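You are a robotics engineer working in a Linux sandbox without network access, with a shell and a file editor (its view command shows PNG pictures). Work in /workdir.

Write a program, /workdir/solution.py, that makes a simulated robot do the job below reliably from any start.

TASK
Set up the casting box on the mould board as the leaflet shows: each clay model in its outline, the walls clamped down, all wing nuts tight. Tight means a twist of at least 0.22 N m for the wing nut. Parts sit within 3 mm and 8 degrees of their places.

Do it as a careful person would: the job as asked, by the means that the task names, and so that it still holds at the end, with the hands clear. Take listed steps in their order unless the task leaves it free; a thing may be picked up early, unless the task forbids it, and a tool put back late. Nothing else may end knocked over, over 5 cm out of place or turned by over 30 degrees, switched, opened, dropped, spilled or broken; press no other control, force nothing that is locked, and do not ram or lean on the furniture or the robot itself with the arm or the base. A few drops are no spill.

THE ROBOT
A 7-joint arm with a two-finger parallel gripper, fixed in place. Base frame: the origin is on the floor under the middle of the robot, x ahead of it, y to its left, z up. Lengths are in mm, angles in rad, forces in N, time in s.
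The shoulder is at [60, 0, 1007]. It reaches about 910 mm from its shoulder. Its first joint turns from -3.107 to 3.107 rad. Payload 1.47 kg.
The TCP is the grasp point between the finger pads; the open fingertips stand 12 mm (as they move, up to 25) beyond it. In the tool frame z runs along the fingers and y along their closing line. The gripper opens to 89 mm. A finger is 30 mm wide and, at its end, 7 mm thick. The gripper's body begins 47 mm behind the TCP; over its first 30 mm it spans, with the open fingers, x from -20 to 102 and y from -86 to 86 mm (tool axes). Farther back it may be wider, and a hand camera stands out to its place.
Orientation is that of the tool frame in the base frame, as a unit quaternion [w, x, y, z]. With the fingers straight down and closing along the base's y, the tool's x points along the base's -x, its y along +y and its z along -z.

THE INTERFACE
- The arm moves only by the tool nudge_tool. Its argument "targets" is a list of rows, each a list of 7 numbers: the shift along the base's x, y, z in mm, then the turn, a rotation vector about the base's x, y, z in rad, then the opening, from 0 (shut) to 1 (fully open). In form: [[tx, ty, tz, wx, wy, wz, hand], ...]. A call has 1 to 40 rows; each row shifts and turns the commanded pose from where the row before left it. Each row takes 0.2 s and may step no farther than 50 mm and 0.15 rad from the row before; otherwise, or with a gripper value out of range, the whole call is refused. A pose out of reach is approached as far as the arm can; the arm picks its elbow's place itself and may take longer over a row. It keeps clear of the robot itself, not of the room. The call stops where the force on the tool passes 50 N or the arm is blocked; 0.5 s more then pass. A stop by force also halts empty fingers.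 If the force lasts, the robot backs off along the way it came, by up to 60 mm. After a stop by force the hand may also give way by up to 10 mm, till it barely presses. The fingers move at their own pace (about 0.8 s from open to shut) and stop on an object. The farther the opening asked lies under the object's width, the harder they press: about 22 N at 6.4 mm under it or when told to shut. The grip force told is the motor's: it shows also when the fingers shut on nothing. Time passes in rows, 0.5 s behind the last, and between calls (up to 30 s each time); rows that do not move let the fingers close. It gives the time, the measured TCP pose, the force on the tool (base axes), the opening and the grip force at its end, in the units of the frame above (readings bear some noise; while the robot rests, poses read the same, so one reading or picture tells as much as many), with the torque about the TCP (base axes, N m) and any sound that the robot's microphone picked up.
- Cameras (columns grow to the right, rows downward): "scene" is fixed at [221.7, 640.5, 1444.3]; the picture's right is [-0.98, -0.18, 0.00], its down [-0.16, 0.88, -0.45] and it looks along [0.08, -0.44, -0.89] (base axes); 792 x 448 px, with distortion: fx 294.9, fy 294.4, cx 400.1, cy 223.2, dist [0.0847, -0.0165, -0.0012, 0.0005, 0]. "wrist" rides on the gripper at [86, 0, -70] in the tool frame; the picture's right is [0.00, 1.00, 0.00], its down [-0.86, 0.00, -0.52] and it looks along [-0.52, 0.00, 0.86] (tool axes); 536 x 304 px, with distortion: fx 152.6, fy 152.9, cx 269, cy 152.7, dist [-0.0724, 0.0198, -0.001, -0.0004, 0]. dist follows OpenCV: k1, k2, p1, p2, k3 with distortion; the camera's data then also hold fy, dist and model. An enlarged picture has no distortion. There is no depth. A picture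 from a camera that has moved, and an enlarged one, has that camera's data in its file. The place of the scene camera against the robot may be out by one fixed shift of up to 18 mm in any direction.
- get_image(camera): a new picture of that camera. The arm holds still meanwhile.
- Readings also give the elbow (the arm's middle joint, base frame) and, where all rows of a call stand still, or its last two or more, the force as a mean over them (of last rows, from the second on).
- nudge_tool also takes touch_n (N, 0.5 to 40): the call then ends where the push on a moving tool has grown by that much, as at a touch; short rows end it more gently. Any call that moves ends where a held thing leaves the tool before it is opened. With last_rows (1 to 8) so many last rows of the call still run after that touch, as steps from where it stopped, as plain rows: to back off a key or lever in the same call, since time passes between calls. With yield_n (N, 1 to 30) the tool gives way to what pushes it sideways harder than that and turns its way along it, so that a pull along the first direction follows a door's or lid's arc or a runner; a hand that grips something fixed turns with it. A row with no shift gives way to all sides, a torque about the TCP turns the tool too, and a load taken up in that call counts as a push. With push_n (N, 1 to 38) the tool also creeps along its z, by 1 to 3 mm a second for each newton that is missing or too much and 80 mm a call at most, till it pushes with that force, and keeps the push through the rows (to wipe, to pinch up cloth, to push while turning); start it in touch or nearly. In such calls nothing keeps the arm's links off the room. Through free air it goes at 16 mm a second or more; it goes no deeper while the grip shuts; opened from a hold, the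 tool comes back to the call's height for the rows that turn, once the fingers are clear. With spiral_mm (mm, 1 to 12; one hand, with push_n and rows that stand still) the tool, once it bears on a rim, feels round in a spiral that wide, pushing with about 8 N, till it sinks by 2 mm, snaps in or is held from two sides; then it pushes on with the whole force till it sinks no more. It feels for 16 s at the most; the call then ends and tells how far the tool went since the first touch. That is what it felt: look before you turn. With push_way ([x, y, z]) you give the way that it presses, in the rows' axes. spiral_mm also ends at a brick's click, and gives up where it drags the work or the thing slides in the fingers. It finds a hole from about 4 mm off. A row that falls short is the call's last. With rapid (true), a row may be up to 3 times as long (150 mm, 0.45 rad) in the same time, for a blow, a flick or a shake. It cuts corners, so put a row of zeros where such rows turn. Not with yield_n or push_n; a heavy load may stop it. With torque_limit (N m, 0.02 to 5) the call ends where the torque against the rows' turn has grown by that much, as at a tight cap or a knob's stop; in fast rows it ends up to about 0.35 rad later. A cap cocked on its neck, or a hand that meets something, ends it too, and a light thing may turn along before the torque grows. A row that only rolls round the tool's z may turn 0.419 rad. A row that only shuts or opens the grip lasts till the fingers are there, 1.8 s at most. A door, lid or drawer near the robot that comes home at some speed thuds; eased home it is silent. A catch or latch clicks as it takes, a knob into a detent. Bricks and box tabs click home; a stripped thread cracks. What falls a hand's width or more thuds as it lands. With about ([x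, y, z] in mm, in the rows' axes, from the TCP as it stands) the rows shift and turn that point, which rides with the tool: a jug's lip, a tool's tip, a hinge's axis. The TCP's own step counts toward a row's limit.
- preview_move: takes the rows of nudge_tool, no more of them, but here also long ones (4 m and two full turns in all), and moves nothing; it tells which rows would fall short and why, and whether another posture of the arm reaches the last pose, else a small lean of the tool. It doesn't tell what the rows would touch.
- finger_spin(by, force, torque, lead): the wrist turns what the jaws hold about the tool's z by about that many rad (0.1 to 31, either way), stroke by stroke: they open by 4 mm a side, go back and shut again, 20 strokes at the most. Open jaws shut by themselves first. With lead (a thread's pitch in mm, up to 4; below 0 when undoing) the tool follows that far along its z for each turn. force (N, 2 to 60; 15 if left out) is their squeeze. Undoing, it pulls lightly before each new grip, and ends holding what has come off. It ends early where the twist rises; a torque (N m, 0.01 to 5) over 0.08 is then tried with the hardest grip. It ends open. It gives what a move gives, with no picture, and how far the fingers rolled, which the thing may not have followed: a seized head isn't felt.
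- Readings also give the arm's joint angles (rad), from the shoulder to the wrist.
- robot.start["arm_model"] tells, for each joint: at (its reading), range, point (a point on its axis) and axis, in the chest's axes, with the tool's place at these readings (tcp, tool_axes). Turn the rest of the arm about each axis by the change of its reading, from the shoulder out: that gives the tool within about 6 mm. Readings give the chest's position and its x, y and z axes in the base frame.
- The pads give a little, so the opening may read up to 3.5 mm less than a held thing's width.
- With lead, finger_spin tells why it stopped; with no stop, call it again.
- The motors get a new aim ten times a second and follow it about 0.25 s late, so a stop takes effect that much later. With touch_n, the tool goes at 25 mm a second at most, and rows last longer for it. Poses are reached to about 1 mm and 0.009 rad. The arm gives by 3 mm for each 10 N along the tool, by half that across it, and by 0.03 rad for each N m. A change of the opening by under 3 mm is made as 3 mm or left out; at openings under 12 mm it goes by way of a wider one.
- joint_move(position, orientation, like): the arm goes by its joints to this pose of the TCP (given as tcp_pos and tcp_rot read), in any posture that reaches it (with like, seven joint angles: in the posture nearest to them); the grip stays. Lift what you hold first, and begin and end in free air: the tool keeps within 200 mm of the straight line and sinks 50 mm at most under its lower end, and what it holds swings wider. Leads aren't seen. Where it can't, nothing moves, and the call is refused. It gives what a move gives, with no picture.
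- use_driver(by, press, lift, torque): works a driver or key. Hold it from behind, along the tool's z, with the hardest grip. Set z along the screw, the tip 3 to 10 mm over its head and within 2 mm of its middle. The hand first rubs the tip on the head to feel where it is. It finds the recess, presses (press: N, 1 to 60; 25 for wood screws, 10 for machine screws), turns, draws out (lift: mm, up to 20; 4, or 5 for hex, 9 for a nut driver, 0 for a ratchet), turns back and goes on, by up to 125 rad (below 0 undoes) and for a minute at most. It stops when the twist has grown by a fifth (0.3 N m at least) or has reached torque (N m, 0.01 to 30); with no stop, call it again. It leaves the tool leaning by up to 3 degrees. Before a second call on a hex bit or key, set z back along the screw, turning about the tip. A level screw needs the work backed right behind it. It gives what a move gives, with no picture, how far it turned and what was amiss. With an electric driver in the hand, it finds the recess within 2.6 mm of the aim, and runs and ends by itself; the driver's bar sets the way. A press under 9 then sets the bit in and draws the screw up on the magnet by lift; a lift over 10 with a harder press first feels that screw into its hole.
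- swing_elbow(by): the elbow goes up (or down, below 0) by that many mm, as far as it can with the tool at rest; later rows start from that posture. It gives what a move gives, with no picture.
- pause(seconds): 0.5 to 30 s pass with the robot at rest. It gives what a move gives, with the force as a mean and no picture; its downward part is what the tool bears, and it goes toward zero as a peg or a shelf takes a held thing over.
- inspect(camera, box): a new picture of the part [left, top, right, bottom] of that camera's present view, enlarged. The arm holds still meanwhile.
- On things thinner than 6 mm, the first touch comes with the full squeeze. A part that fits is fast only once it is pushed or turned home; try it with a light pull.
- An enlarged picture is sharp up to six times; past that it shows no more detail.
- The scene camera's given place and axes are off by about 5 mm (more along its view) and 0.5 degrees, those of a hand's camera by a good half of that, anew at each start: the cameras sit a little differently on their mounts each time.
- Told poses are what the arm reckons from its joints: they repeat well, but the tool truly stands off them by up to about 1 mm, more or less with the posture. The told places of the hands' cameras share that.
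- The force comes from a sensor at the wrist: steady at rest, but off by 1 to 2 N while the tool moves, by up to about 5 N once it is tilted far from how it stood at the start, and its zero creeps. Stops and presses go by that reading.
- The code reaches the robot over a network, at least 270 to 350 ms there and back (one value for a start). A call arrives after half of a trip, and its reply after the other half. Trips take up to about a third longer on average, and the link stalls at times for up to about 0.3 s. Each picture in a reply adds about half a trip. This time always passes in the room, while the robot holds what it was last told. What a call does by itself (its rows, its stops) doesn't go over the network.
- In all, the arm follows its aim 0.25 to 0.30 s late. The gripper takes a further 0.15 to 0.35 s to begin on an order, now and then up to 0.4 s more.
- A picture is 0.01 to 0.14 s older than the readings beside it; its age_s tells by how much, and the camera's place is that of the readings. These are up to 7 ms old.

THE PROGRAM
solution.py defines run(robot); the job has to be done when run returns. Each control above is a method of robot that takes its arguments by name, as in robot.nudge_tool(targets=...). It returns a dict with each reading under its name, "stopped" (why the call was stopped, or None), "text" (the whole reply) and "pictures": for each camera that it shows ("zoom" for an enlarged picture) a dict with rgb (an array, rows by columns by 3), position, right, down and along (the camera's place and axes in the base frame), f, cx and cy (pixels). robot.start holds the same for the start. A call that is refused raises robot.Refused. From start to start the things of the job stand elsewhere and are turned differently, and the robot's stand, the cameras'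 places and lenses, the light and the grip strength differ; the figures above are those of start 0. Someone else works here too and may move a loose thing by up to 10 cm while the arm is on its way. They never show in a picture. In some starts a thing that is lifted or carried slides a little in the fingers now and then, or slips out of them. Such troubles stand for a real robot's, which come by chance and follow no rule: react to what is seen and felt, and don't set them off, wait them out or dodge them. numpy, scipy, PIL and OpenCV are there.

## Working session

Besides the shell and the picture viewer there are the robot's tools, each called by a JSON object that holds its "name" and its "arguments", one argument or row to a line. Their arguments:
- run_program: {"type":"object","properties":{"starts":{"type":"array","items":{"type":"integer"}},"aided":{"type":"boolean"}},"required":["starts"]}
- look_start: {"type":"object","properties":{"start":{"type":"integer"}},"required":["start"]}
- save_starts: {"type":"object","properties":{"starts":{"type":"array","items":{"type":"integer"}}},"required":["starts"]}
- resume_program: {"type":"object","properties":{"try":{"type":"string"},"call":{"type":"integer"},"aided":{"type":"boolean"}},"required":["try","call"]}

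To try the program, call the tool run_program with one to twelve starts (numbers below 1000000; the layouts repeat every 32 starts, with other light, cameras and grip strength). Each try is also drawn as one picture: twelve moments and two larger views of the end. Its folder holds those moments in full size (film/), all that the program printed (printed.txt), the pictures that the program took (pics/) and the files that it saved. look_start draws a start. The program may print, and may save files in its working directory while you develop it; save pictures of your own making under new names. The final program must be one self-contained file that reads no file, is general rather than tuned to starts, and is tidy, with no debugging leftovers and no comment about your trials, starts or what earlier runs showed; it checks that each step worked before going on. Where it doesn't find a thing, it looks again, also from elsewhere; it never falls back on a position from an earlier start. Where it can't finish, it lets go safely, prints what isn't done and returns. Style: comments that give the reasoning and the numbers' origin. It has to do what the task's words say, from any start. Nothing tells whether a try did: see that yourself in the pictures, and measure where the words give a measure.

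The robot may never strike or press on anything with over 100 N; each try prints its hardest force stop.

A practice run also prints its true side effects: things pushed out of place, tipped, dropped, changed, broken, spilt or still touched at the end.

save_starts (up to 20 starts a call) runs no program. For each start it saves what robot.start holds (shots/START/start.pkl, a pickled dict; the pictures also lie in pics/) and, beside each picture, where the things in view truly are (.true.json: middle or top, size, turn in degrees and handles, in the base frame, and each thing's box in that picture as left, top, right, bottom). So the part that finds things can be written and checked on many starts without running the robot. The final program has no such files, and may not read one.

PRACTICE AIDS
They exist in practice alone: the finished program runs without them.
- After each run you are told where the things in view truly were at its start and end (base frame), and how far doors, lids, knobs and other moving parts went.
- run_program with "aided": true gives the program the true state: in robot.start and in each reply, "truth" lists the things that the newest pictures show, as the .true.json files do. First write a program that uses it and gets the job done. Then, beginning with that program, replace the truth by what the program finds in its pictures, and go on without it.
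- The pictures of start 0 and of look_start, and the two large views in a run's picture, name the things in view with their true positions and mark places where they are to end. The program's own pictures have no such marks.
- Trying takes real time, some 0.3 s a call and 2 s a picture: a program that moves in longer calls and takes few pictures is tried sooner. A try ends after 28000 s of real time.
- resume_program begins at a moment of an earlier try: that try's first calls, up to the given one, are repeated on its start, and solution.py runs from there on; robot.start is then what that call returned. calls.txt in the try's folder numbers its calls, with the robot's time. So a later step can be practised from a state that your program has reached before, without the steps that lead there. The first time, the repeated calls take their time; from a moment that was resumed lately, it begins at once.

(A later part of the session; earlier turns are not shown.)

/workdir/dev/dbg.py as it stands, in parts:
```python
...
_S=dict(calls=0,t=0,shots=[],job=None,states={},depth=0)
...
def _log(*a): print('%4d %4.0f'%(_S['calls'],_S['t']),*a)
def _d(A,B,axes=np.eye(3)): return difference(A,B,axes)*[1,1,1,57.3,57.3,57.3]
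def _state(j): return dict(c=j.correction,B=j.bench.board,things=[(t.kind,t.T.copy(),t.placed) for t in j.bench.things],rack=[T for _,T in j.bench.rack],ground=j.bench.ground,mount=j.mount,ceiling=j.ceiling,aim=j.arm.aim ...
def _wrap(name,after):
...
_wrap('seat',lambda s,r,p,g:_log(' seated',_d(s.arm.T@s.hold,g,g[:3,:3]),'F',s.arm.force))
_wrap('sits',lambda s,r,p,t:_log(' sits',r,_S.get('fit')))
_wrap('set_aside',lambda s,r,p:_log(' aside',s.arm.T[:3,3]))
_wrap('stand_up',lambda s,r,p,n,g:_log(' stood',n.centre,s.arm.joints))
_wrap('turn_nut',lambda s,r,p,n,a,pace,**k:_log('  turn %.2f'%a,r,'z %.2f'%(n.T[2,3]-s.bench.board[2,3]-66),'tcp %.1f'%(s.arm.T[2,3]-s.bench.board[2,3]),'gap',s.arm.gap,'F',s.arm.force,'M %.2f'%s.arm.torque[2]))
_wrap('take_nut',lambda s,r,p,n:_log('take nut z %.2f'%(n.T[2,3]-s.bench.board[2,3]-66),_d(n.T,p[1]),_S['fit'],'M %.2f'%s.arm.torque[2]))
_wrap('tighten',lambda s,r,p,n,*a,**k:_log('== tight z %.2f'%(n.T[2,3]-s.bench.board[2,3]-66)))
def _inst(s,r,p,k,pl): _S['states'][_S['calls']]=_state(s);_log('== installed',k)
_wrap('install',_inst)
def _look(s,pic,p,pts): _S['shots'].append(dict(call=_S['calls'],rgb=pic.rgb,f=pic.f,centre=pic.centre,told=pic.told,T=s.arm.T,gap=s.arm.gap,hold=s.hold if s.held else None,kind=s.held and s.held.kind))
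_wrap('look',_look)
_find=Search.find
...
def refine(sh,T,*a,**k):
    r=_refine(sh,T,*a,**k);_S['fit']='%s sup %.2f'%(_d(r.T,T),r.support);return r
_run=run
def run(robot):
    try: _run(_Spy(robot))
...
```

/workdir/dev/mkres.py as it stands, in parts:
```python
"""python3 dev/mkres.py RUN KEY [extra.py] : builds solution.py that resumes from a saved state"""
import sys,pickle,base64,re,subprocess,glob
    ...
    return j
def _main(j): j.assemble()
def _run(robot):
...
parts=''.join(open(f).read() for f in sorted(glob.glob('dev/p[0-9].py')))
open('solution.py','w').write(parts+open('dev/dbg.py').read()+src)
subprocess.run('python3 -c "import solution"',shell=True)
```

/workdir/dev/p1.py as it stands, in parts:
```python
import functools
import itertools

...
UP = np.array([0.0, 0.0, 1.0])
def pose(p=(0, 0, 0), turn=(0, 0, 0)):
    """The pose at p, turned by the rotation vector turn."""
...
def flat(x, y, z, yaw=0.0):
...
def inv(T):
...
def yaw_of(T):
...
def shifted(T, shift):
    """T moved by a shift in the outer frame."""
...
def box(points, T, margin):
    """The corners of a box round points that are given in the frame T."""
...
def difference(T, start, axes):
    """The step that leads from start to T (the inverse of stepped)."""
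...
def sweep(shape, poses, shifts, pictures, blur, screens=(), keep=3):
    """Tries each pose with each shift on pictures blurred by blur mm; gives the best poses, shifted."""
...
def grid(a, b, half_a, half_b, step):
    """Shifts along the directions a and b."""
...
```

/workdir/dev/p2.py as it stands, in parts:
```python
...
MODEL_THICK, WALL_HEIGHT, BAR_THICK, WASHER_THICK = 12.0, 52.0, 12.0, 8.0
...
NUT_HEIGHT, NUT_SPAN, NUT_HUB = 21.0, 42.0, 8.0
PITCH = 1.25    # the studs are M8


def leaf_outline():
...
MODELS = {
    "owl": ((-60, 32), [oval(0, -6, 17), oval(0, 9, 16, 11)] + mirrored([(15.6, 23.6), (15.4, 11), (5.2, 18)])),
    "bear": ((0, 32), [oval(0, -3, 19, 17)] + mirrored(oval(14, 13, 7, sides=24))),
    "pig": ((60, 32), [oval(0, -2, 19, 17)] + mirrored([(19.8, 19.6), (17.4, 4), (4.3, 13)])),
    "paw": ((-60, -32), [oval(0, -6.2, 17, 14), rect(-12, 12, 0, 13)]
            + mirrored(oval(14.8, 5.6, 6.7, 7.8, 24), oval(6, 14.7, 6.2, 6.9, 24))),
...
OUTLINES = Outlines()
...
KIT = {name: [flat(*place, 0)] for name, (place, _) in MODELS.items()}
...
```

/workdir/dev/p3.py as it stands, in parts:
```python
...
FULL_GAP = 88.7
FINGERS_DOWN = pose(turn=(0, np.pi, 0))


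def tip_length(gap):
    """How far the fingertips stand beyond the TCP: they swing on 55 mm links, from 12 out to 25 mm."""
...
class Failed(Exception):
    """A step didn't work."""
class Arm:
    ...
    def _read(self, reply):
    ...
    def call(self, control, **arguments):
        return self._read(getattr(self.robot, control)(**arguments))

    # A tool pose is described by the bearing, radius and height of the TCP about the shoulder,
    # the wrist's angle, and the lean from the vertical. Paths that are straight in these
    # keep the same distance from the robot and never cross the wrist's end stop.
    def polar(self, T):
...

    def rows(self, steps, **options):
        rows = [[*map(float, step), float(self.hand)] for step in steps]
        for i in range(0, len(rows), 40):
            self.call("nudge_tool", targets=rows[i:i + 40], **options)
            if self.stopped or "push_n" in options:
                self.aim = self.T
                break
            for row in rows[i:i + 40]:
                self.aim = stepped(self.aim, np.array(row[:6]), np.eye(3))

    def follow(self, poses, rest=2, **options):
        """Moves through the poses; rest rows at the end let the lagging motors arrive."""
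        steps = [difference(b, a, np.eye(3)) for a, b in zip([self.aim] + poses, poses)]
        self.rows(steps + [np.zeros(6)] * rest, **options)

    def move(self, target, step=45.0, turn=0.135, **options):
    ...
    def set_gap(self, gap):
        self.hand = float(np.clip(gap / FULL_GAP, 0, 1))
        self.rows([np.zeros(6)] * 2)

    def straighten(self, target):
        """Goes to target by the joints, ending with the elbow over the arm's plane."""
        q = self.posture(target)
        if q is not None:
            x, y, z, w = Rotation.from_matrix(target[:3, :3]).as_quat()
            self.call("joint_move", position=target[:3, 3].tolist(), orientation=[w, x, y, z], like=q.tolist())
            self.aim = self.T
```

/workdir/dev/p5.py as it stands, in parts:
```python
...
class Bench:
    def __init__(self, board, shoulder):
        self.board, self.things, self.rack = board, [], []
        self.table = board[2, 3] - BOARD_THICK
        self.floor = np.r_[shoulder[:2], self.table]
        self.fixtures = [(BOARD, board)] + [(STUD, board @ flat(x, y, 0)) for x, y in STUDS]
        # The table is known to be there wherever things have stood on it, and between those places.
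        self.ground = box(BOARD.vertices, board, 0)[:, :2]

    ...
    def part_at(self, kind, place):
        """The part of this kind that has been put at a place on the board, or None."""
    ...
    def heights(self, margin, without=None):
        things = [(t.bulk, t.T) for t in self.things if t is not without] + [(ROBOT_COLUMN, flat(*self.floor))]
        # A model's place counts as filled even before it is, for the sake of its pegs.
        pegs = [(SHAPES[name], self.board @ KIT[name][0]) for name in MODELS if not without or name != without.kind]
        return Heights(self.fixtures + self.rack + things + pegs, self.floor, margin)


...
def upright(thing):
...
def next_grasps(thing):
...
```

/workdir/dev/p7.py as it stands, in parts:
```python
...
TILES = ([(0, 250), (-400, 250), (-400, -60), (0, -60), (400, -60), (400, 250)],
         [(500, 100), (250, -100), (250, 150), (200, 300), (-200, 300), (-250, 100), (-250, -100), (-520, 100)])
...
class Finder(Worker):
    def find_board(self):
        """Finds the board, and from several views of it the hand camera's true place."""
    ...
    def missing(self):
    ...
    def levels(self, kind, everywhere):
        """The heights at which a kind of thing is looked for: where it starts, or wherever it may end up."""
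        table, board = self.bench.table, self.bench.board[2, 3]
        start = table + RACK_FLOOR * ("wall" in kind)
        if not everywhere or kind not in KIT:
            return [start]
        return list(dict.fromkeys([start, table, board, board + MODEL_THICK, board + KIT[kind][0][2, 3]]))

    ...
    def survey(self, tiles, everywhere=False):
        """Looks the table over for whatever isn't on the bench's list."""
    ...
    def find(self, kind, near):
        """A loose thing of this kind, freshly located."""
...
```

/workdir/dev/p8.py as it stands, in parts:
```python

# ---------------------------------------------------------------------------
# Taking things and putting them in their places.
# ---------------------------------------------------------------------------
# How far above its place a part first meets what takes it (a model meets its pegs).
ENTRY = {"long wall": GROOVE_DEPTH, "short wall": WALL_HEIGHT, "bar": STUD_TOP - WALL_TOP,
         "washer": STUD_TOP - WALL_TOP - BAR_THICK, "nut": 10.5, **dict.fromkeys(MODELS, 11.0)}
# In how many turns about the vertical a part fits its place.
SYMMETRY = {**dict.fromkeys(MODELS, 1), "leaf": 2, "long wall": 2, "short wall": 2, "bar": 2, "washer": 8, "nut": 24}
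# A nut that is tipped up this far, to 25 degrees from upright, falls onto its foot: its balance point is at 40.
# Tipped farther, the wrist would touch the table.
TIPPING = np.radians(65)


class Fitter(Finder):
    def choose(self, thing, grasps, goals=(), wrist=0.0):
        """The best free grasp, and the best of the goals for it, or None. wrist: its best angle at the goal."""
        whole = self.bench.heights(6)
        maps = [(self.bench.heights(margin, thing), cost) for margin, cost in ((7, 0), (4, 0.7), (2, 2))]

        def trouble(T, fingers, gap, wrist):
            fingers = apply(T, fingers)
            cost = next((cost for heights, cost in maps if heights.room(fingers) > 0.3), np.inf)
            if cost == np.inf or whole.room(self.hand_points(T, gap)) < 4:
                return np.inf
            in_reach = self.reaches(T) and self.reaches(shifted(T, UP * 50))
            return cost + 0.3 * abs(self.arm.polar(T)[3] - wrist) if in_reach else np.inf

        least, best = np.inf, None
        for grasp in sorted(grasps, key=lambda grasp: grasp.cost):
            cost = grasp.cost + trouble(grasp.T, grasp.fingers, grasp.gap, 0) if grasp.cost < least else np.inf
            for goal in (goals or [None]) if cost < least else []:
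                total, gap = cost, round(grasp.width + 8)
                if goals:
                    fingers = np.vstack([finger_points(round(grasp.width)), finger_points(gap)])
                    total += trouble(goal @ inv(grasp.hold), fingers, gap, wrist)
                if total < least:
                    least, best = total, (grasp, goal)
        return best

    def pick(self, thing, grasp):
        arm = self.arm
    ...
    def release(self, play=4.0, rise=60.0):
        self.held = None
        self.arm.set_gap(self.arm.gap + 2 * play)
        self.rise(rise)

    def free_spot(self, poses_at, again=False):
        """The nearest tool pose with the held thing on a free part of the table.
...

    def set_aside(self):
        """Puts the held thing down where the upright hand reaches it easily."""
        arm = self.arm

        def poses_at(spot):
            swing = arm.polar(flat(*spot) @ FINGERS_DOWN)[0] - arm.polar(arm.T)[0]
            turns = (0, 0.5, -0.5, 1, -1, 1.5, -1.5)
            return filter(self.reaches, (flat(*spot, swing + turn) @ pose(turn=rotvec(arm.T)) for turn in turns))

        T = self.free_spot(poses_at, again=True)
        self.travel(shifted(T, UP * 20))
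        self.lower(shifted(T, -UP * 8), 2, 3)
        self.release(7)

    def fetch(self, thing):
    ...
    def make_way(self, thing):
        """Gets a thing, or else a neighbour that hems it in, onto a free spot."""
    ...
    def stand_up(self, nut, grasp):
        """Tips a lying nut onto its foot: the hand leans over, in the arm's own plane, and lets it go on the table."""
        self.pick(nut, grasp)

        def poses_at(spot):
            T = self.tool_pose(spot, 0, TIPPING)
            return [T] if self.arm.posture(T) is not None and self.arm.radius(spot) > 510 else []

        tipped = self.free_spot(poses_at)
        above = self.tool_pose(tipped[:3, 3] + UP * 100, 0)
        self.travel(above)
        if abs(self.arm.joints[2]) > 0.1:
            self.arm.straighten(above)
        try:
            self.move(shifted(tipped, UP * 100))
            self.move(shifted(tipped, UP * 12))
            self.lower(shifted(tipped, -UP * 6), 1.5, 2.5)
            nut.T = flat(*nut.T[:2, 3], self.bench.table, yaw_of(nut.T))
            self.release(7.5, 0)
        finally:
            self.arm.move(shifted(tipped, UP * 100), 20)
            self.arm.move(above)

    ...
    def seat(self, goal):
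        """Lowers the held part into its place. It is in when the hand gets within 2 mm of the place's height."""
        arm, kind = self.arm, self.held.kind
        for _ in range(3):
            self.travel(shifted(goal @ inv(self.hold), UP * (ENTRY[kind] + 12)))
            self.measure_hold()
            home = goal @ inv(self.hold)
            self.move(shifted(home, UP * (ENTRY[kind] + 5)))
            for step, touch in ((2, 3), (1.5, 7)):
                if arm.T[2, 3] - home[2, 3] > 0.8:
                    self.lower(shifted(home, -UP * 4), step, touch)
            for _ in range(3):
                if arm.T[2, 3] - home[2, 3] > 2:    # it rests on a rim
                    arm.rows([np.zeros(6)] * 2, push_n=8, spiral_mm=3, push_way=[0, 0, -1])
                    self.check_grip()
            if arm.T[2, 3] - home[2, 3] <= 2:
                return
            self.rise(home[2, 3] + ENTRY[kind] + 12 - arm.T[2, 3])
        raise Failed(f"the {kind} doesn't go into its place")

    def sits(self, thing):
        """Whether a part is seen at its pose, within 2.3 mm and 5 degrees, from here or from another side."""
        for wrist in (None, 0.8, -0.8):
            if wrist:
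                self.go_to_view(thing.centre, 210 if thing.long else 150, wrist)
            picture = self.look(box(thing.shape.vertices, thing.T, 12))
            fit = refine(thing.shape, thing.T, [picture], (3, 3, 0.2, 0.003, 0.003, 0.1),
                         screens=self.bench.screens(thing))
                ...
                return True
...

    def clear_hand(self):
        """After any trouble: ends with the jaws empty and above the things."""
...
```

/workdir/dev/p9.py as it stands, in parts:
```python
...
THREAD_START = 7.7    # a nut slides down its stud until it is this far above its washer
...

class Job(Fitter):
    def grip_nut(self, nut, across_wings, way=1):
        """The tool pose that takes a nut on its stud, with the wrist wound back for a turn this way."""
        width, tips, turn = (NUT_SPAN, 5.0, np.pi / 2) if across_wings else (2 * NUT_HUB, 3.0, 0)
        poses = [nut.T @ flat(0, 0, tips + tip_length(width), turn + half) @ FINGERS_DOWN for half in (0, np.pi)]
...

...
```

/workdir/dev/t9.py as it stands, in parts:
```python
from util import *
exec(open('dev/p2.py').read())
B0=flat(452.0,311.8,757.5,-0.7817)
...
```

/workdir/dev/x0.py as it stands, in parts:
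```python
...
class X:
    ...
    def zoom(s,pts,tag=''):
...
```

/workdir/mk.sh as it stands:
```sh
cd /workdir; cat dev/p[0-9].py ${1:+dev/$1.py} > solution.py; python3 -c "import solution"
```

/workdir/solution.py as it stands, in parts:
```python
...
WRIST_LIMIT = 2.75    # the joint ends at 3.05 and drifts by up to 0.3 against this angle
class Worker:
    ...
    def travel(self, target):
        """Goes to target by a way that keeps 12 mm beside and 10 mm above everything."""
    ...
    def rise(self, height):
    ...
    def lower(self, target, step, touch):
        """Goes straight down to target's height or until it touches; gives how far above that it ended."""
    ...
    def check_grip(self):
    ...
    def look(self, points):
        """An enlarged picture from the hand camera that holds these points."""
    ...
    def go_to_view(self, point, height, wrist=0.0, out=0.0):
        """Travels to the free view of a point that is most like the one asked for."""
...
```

View /tmp/m.png

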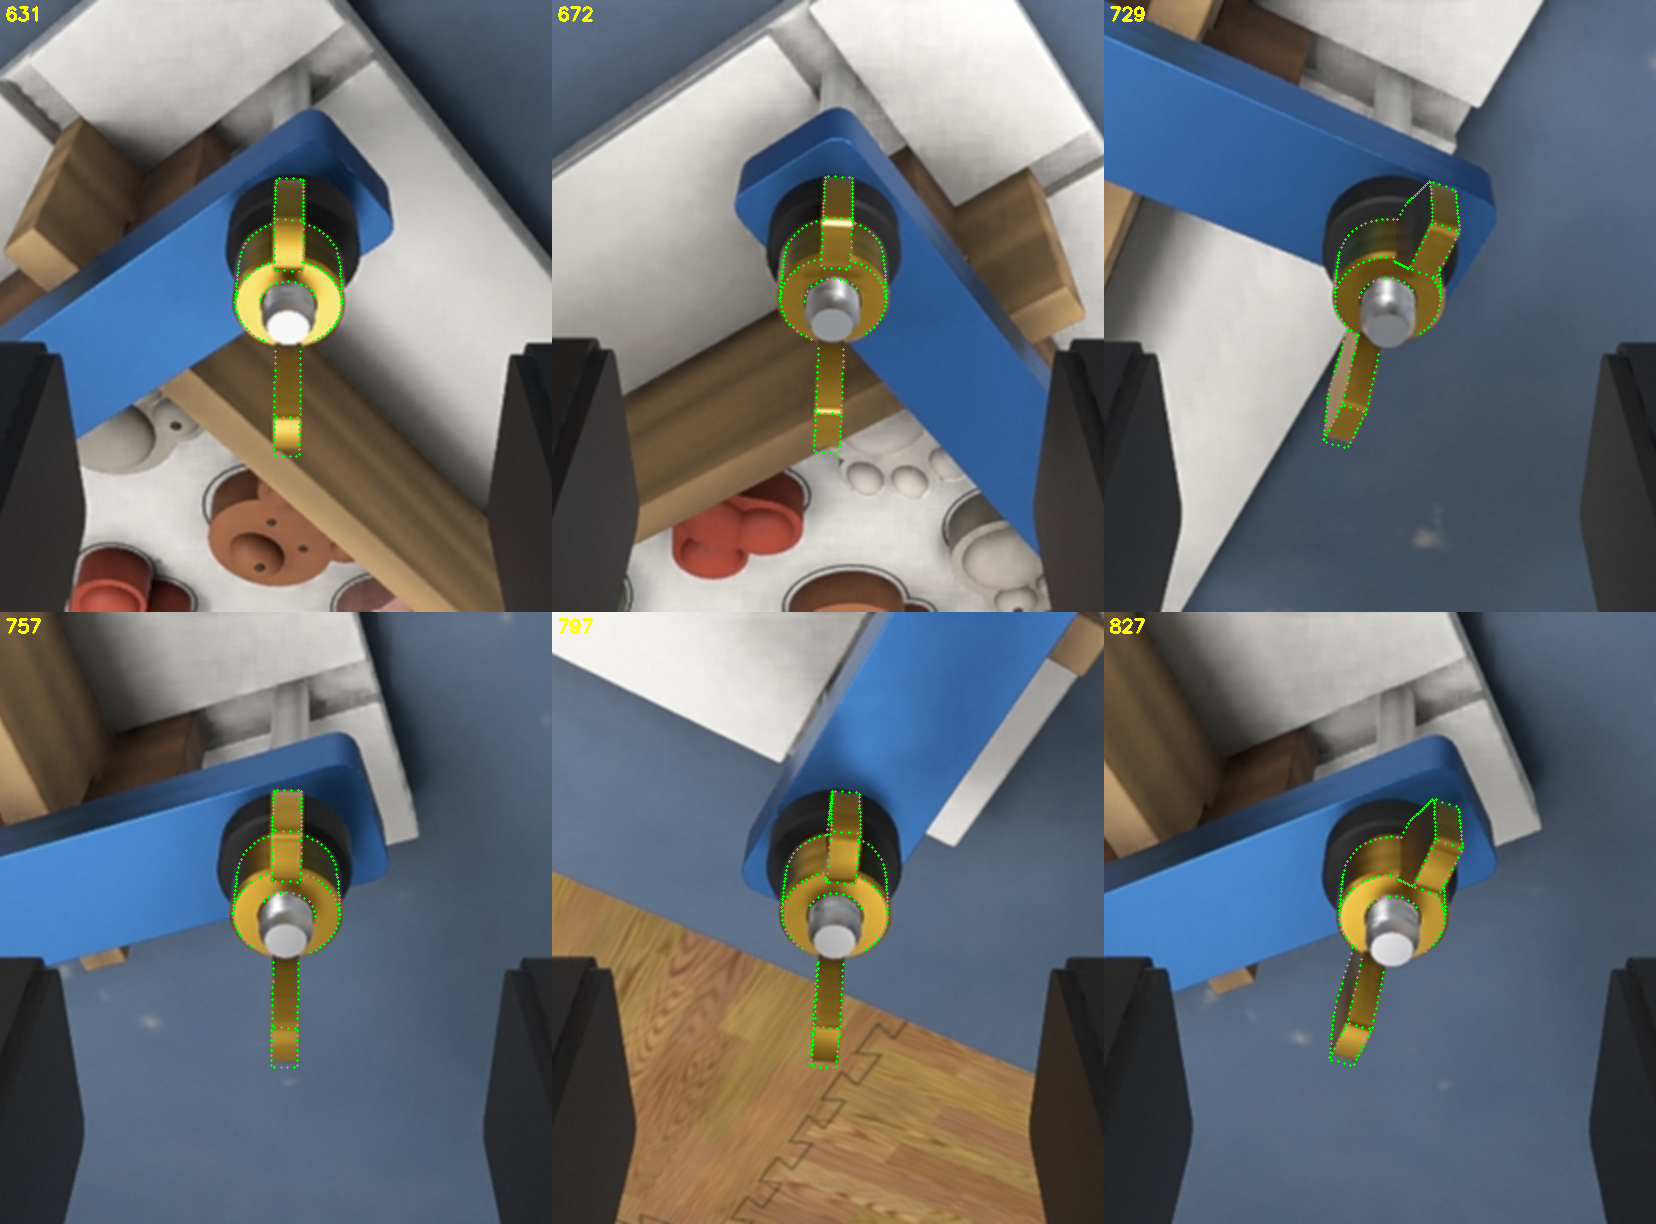

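```bash
cd /workdir && ls; ls runs; ls runs/002_start0/pics runs/003_start0/pics 2>/dev/null | grep png | head -60
```

```text
dev
mk.sh
mont.py
pics
runs
shots
solution.py
start0
t1.py
002_start0
003_start0
004_start0
005_start0
006_start0
007_start0
008_start0
009_start0
010_start0
011_start0
012_start0
013_start0
014_start0
014_start14
014_start4
015_start0
015_start14
015_start4
016_start11
016_start14
017_start0
018_start0
019_start0
020_start0
000_scene.png
000_wrist.png
001_zoom.png
002_zoom.png
003_zoom.png
004_zoom.png
005_zoom.png
006_zoom.png
007_zoom.png
008_zoom.png
000_scene.png
000_wrist.png
002_wrist.png
005_wrist.png
006_zoom.png
007_zoom.png
008_zoom.png
009_zoom.png
010_zoom.png
```

```bash
cd /workdir && python3 - <<'EOF'
import cv2,glob,numpy as np
fs=sorted(glob.glob('runs/002_start0/pics/*zoom.png'))[:6]
ims=[cv2.resize(cv2.imread(f),(792,448)) for f in fs]
cv2.imwrite('/tmp/m.png',np.vstack([np.hstack(ims[i:i+2]) for i in range(0,6,2)]))
EOF
```

```text
(no output)
```

View /tmp/m.png

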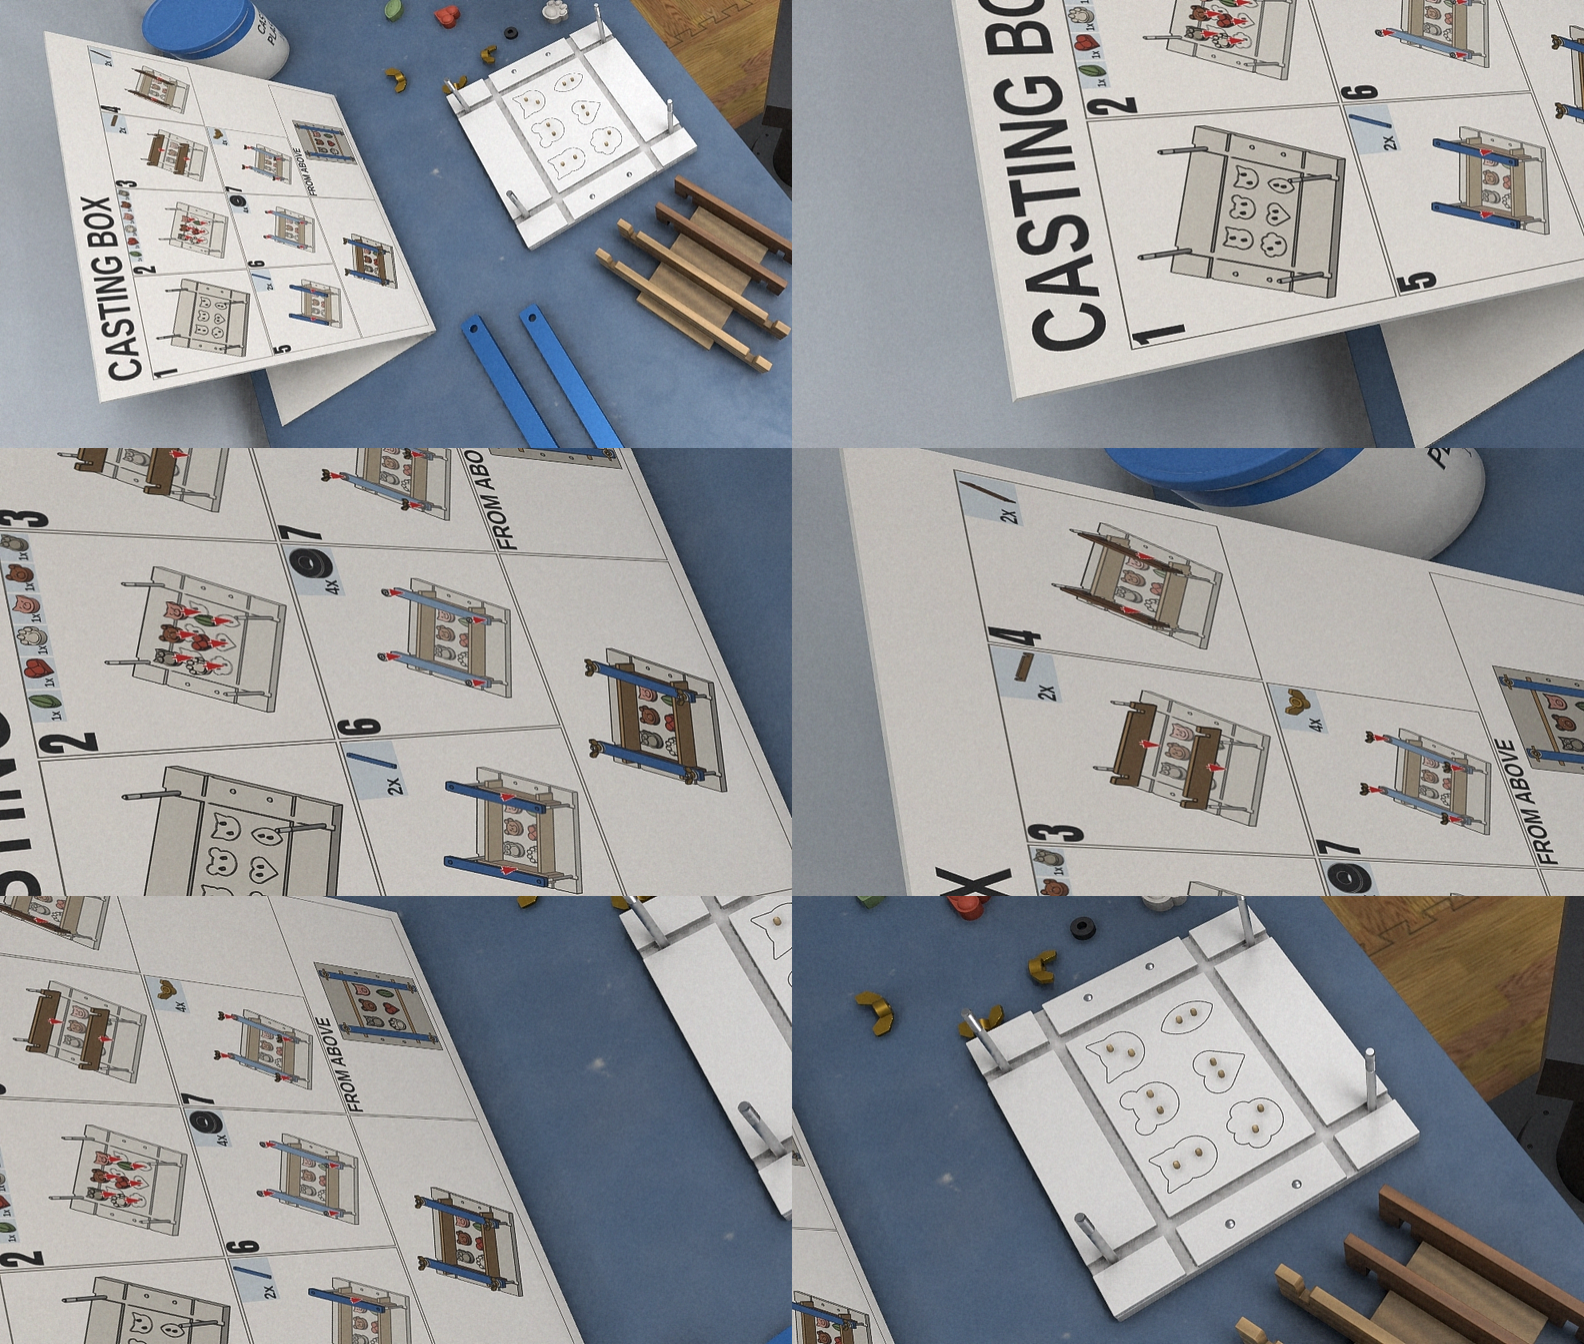

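```bash
cd /workdir && python3 - <<'EOF'
def sub(f,a,b):
    p=open(f).read();assert a in p,(f,a);open(f,'w').write(p.replace(a,b))
sub('dev/p1.py','import functools\n','import contextlib\nimport functools\n')
sub('dev/p2.py','PITCH = 1.25    # the studs are M8\n','PITCH = 1.25    # the studs are M8\nTHREAD_START = 7.7    # a nut slides down its stud until it is this far above its washer\n')
sub('dev/p3.py','''        return self._read(getattr(self.robot, control)(**arguments))
''','''        try:
            return self._read(getattr(self.robot, control)(**arguments))
        except self.robot.Refused as refusal:
            raise Failed(f"the robot refused a move ({refusal})") from refusal
''')
sub('dev/p3.py','''    def rows(self, steps, **options):
        rows = [[*map(float, step), float(self.hand)] for step in steps]
        for i in range(0, len(rows), 40):
            self.call("nudge_tool", targets=rows[i:i + 40], **options)
''','''    def rows(self, steps, gaps=None, **options):
        """Runs steps of the commanded pose, each with its own opening if gaps are given."""
        hands = np.clip(np.divide(gaps, FULL_GAP), 0, 1) if gaps else [self.hand] * len(steps)
        rows = [[*map(float, step), float(hand)] for step, hand in zip(steps, hands)]
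        for i in range(0, len(rows), 40):
            self.call("nudge_tool", targets=rows[i:i + 40], **options)
            self.hand = rows[i:i + 40][-1][6]
''')
sub('dev/p3.py','self.rows(steps + [np.zeros(6)] * rest, **options)','self.rows(steps + [STILL] * rest, **options)')
sub('dev/p3.py','''        self.hand = float(np.clip(gap / FULL_GAP, 0, 1))
        self.rows([np.zeros(6)] * 2)
''','''        self.rows([STILL] * 2, [gap] * 2)
''')
sub('dev/p3.py','FINGERS_DOWN = pose(turn=(0, np.pi, 0))\n','FINGERS_DOWN = pose(turn=(0, np.pi, 0))\nSTILL = np.zeros(6)    # a row that doesn\'t move\n')
sub('dev/p3.py','''            self.call("joint_move", position=target[:3, 3].tolist(), orientation=[w, x, y, z], like=q.tolist())
            self.aim = self.T
''','''            with contextlib.suppress(Failed):    # the posture only helps, so a refusal does no harm
                self.call("joint_move", position=target[:3, 3].tolist(), orientation=[w, x, y, z], like=q.tolist())
                self.aim = self.T
''')
sub('dev/p5.py','self.board, self.things, self.rack = board, [], []','self.board, self.things, self.rack, self.clutter = board, [], [], []')
sub('dev/p5.py','self.fixtures + self.rack + things + pegs','self.fixtures + self.rack + self.clutter + things + pegs')
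sub('dev/p7.py','''        return list(dict.fromkeys([start, table, board, board + MODEL_THICK, board + KIT[kind][0][2, 3]]))''',
'''        place = board + KIT[kind][0][2, 3] + THREAD_START * (kind == "nut")
        return list(dict.fromkeys([start, table, board, board + MODEL_THICK, place]))''')
sub('dev/p8.py','arm.rows([np.zeros(6)] * 2, push_n=8','arm.rows([STILL] * 2, push_n=8')
sub('dev/p8.py','''    def set_aside(self):''','''    def put_down(self, T, play, rise):
        """From just above T, lowers the held thing until the table takes it, and lets it go."""
        if self.lower(shifted(T, -UP * 8), 1.5, 2.5) > 8 + 4:
            self.bench.clutter.append((self.held.shape, self.held.T))
            raise Failed(f"something lies where the {self.held.kind} was to go")
        self.release(play, rise)

    def set_aside(self):''')
sub('dev/p8.py','''        self.lower(shifted(T, -UP * 8), 2, 3)
        self.release(7)
''','''        self.put_down(T, 7, 60)
''')
sub('dev/p8.py','''            self.lower(shifted(tipped, -UP * 6), 1.5, 2.5)
            nut.T = flat(*nut.T[:2, 3], self.bench.table, yaw_of(nut.T))
            self.release(7.5, 0)
''','''            self.put_down(tipped, 7.5, 0)
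            nut.T = flat(*nut.T[:2, 3], self.bench.table, yaw_of(nut.T))
''')
sub('dev/p8.py','''        self.arm.set_gap(self.arm.gap + 2 * play)
        self.rise(rise)
''','''        self.arm.set_gap(self.arm.gap + 2 * play)
        if rise:
            self.rise(rise)
''')
p=open('dev/p8.py').read()
old=p[p.index("    def sits(self, thing):"):p.index("    def clear_hand(")]
sub('dev/p8.py',old,'''    def sits(self, thing, picture=None):
        """Whether a part is seen at its pose, within 2.3 mm and 5 degrees, from here or from another side."""
        for wrist in (None, 0.8, -0.8):
            if wrist:
                self.go_to_view(thing.centre, 210 if thing.long else 150, wrist)
            if wrist or not picture:
                picture = self.look(box(thing.shape.vertices, thing.T, 12))
            fit = refine(thing.shape, thing.T, [picture], (3, 3, 0.2, 0.003, 0.003, 0.1),
                         screens=self.bench.screens(thing))
            off = difference(fit.T, thing.T, np.eye(3))
            if fit.support > 0.5 and np.linalg.norm(off[:3]) < 2.3 and abs(off[5]) < 0.09:
                return True
        return False

''')
open('dev/p9.py','w').write('''

# ---------------------------------------------------------------------------
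# The wing nuts, and the job as a whole.
# ---------------------------------------------------------------------------
SNUG, TIGHT = 0.15, 0.4    # N m; the job asks for 0.22, and the wrist's reading is good to 0.04
TWIST_RATE = 6.0    # N m for each rad that the hand turns against a seated nut


class Job(Fitter):
    def grip_nut(self, nut, across_wings, way=1):
        """The tool pose that takes a nut on its stud, with the wrist wound back for a turn this way."""
        width, tips, turn = (NUT_SPAN, 5.0, np.pi / 2) if across_wings else (2 * NUT_HUB, 3.0, 0)
        poses = [nut.T @ flat(0, 0, tips + tip_length(width), turn + half) @ FINGERS_DOWN for half in (0, np.pi)]
        return min(poses, key=lambda T: (way * self.arm.polar(T)[3] + WRIST_LIMIT) % (2 * np.pi))

    def regrip(self, nut, across_wings, way=1):
        """Opens past the wings, winds the wrist back and shuts again."""
        arm, T = self.arm, self.grip_nut(nut, across_wings, way)
        back = arm.polar(arm.aim)[3] - arm.polar(T)[3]
        count = int(abs(back) / 0.4) + 1    # a row that only rolls may turn 0.419 rad
        steps = [STILL, difference(T @ flat(0, 0, 0, back), arm.aim, np.eye(3))]
        steps += [np.r_[0, 0, 0, 0, 0, back / count]] * count + [STILL] * 2
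        arm.rows(steps + [STILL] * 2, [NUT_SPAN + 10] * len(steps) + [0] * 2)
        if arm.stopped or arm.gap < 2 * NUT_HUB - 4:
            raise Failed("the jaws didn't get hold of a nut on its stud")
        self.hold = inv(T) @ nut.T

    def turn_nut(self, nut, angle, pace, **options):
        """Turns the gripped nut down its thread (up, below 0), in strokes; says whether the twist stopped it."""
        arm, way = self.arm, np.sign(angle)
        while way * angle > 0.01:
            stroke = min(way * angle, WRIST_LIMIT - way * arm.polar(arm.aim)[3])
            if stroke < min(way * angle, 1.0):
                self.regrip(nut, arm.gap > 30, way)
                continue
            start, wrist = arm.aim @ self.hold, arm.polar(arm.aim)[3]
            turns = way * np.linspace(0, stroke, int(stroke / pace) + 2)[1:]
            arm.follow([start @ flat(0, 0, -PITCH * a / 2 / np.pi, -a) @ inv(self.hold) for a in turns], **options)
            turned = arm.polar(arm.aim)[3] - wrist
            nut.T = nut.T @ flat(0, 0, -PITCH * turned / 2 / np.pi, -turned)
            if arm.stopped:
                return True
            angle -= turned
        return False

    def screw_on(self, nut, seat):
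        """Starts the nut that rests on its stud's thread, and runs it down to 1 mm above its washer."""
        arm, top = self.arm, self.arm.T[2, 3]
        for _ in range(4):
            # The arm gives by 2.5 mm under 5 N: so much it presses while turning, and then pulls.
            arm.move(shifted(arm.aim, -UP * 2.5))
            self.turn_nut(nut, 4.8, 0.14)
            low = arm.T[2, 3]
            arm.move(shifted(arm.aim, UP * 5.5))
            caught = arm.T[2, 3] - low < 1.5
            self.check_grip()
            arm.move(shifted(arm.aim, UP * (low - arm.aim[2, 3])))
            nut.T[2, 3] = seat[2, 3] + THREAD_START - (top - low)
            if caught:
                self.held, nut.placed = None, True
                self.regrip(nut, True)
                self.turn_nut(nut, (nut.T[2, 3] - seat[2, 3] - 1) / PITCH * 2 * np.pi, 0.4)
                return
        raise Failed("the nut doesn't take the thread")

    def reach_nut(self, nut):
        """Looks how a nut stands on its stud, and brings the open jaws down beside the flats of its wings."""
        self.arm.set_gap(NUT_SPAN + 10)
        self.travel(shifted(self.grip_nut(nut, False), UP * 32))
        picture, screens = self.look(box(nut.shape.vertices, nut.T, 14)), self.bench.screens(nut)
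        poses = [nut.T @ flat(0, 0, 0, yaw) for yaw in np.arange(-1.6, 1.6, 0.08)]
        fit = max((refine(nut.shape, T, [picture], (0.4, 0.4, 2, 0.003, 0.003, 0.1), screens=screens)
                   for T in sweep(nut.shape, poses, grid(UP, UP, 8, 0, 1), [picture], 0.7, screens)),
                  key=lambda fit: fit.support)
        if fit.support < 0.5:
            nut.T = nut.T @ flat(0, 0, 0, 1.0)    # so that the next look comes from another side
            raise Failed("a nut isn't seen on its stud")
        nut.T = flat(*nut.T[:2, 3], fit.T[2, 3], yaw_of(fit.T))
        if self.lower(self.grip_nut(nut, False), 4, 4) > 2.5:
            raise Failed("a finger met something beside a nut")

    def tighten(self, place, twist, undo=0.0):
        """Turns a nut until it withstands a twist while the hand rests, and then back by undo.

        The jaws take the hub, and when that slips they come up against the flats of the wings.
        """
        arm, nut, seat = self.arm, self.bench.part_at("nut", place), (self.bench.board @ place)[2, 3]
        self.reach_nut(nut)
        zero = arm.torque[2]
        self.regrip(nut, False)
        for _ in range(40):
            felt = arm.torque[2] - zero
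            if felt >= twist or nut.T[2, 3] < seat - 3:
                break
            if felt < 0.05 and not self.turn_nut(nut, np.pi, 0.1, torque_limit=0.13):
                continue
            # A stop lets the twist go again, so the rest is done in steps that can't overshoot by much.
            self.turn_nut(nut, (twist + 0.1 - felt) / TWIST_RATE, 0.04)
        if felt < twist:
            raise Failed("a nut turns on without getting tight")
        if nut.T[2, 3] > seat + 3:    # a picture tells the height within 1.2 mm
            raise Failed("a nut has jammed above its washer")
        if undo:
            self.turn_nut(nut, -undo, 0.14)
        self.release(8)
        return True

    def clamp(self):
        """Tightens the two nuts of each bar by turns.

        A bar rocks on its wall: the first nut levers the far end up until the second nut stops it.
        So the first is eased again, by the 0.8 rad that the wings have between the jaws and 1 rad
        more, which lets the second bring the bar down level. The last round proves that all four hold.
        """
        places = KIT["nut"]
        for first, second in (places[::2], places[1::2]):
            self.persist(self.tighten, first, SNUG, 1.8)
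            for place in (second, first):
                self.persist(self.tighten, place, TIGHT)
        for place in places[::-1]:
            self.persist(self.tighten, place, TIGHT)
        self.clamped = True

    def install(self, kind, place):
        """Takes a part one step toward its place; says whether it is there."""
        if self.bench.part_at(kind, place):
            return True
        goal = self.bench.board @ place
        entry = shifted(goal, UP * THREAD_START) if kind == "nut" else goal
        goals = [entry @ flat(0, 0, 0, 2 * np.pi * i / SYMMETRY[kind]) for i in range(SYMMETRY[kind])]
        thing = self.find(kind, goal[:3, 3])
        lying = kind == "nut" and not upright(thing)
        best = self.choose(thing, next_grasps(thing), () if lying else goals, -WRIST_LIMIT * (kind == "nut"))
        if not best:
            self.make_way(thing)
        elif lying:
            self.stand_up(thing, best[0])
        else:
            self.pick(thing, best[0])
            self.seat(best[1])
            thing.T = best[1].copy()
            if kind == "nut":
                self.screw_on(thing, goal)
            self.release(rise=100 if thing.long else 60)
            if not thing.placed and not self.sits(thing):
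                raise Failed(f"the {kind} isn't seen in its place")
            thing.placed = True
        return thing.placed

    def persist(self, step, *arguments):
        """Repeats a step until it says that it is done, freeing the hand after any trouble."""
        trouble = None
        for _ in range(12):
            try:
                if trouble:
                    self.clear_hand()
                    trouble = None
                if step(*arguments):
                    return
            except Failed as failure:
                trouble = failure
                print(f"Trying again: {trouble}.")
        raise trouble or Failed("a part can't be brought to where the hand can take it")

    def assemble(self, kinds):
        for kind in kinds:
            for place in KIT[kind]:
                self.persist(self.install, kind, place)

    def review_models(self):
        """Says whether all models are still in their outlines; any that isn't is put in again."""
        board = self.bench.board
        self.arm.set_gap(FULL_GAP)
        self.go_to_view(board[:3, 3], 230, out=0.17)
        picture = self.look(box(OUTLINES.point, board, 12))
        models = [thing for thing in self.bench.things if thing.kind in MODELS]
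        for model in models:
            model.placed = model.placed and self.sits(model, picture)
        if all(model.placed for model in models):
            return True
        self.assemble(MODELS)
        return False

    def run(self):
        self.find_board()
        for tiles in TILES:
            if self.missing():
                self.survey(tiles)
        self.assemble(MODELS)
        self.persist(self.review_models)
        self.assemble(KIT)
        self.clamp()
        self.persist(self.review_models)    # this also leaves the open hand well above the box

    def give_up(self, trouble):
        """Lets go safely and tells what is left to do."""
        left = ["everything"]
        if self.bench:
            with contextlib.suppress(Failed):
                self.clear_hand()
            if self.held:    # there was no way to a free spot: it goes down gently where it is
                with contextlib.suppress(Failed):
                    self.lower(flat(0, 0, self.bench.table), 4, 3)
                    self.release()
            left = [f"a {kind}" for kind, places in KIT.items() for place in places
                    if not self.bench.part_at(kind, place)] + ["tightening the nuts"] * (not self.clamped)
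        print(f"Stopped, because {trouble}. Not done: {', '.join(left) or 'the last check'}.")


def run(robot):
    job = Job(robot)
    try:
        job.run()
        print("The casting box is set up and clamped.")
    except Failed as trouble:
        job.give_up(trouble)
''')
sub('dev/p9.py','''class Job(Fitter):
''','''class Job(Fitter):
    clamped = False

''')
sub('dev/dbg.py',"_wrap('take_nut',lambda s,r,p,n:_log('take nut z %.2f'%(n.T[2,3]-s.bench.board[2,3]-66),_d(n.T,p[1]),_S['fit'],'M %.2f'%s.arm.torque[2]))","_wrap('reach_nut',lambda s,r,p,n:_log('reach nut z %.2f'%(n.T[2,3]-s.bench.board[2,3]-66),_d(n.T,p[1]),'M %.2f'%s.arm.torque[2]))")
sub('dev/dbg.py',"_wrap('tighten',lambda s,r,p,n,*a,**k:_log('== tight z %.2f'%(n.T[2,3]-s.bench.board[2,3]-66)))","_wrap('tighten',lambda s,r,p,pl,*a:(_log('== tight',a,'z %.2f'%(s.bench.part_at('nut',pl).T[2,3]-s.bench.board[2,3]-66),'twists',' '.join(_S.pop('tw',[]))),_S['states'].update({_S['calls']:_state(s)})))")
sub('dev/dbg.py',"def _inst(s,r,p,k,pl): _S['states'][_S['calls']]=_state(s);_log('== installed',k)","""def _inst(s,r,p,k,pl):
    if _S['calls'] not in _S['states']:
        _S['states'][_S['calls']]=_state(s)
        if r: _log('== installed',k)""")
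sub('dev/dbg.py',"_wrap('turn_nut',lambda s,r,p,n,a,pace,**k:_log(","_wrap('turn_nut',lambda s,r,p,n,a,pace,**k:_S.setdefault('tw',[]).append(('%.2f'%s.arm.torque[2] if abs(a)<1 else '|' if r else '~')) if s.arm.gap<30 else _log(")
sub('dev/dbg.py',"_wrap('sits',lambda s,r,p,t:_log(' sits',r,_S.get('fit')))","_wrap('sits',lambda s,r,p,t,*a:_log(' sits',t.kind,r,_S.get('fit')))")
sub('dev/dbg.py',"_run=run\n","""_F=Failed.__init__
def _fi(s,*a): _F(s,*a);_log('  FAILED',*a)
Failed.__init__=_fi
_run=run
""")
sub('dev/mkres.py','def _main(j): j.assemble()','def _main(j): j.assemble(KIT);j.clamp();j.persist(j.review_models)')
EOF
sh mk.sh dbg; python3 -m pyflakes solution.py 2>/dev/null | head
```

```text
(no output)
```

```bash
cd /workdir && sed -i 's/^TWIST_RATE = 6.0    # N m for each rad that the hand turns against a seated nut/TWIST_RATE = 8.0    # N m for each rad that the hand turns against a seated nut (it feels like 6 to 10)/' dev/p9.py && sh mk.sh dbg; for r in 014_start0 014_start14 014_start4 015_start0 015_start14 015_start4 016_start11 016_start14; do stat -c '%y %n' runs/$r/solution.py runs/$r/printed.txt; done
```

```text
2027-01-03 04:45:24.072983398 +0000 runs/014_start0/solution.py
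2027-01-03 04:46:47.066303482 +0000 runs/014_start0/printed.txt
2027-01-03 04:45:23.503814051 +0000 runs/014_start14/solution.py
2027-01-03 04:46:47.672478992 +0000 runs/014_start14/printed.txt
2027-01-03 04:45:23.100037459 +0000 runs/014_start4/solution.py
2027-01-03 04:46:51.518401806 +0000 runs/014_start4/printed.txt
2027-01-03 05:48:54.631017046 +0000 runs/015_start0/solution.py
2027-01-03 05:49:09.224310963 +0000 runs/015_start0/printed.txt
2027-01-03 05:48:54.635701323 +0000 runs/015_start14/solution.py
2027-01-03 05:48:59.472311401 +0000 runs/015_start14/printed.txt
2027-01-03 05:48:54.628651156 +0000 runs/015_start4/solution.py
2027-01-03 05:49:09.348310957 +0000 runs/015_start4/printed.txt
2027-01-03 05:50:06.785864707 +0000 runs/016_start11/solution.py
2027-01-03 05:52:05.268303057 +0000 runs/016_start11/printed.txt
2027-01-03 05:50:05.804223393 +0000 runs/016_start14/solution.py
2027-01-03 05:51:47.940303835 +0000 runs/016_start14/printed.txt
```

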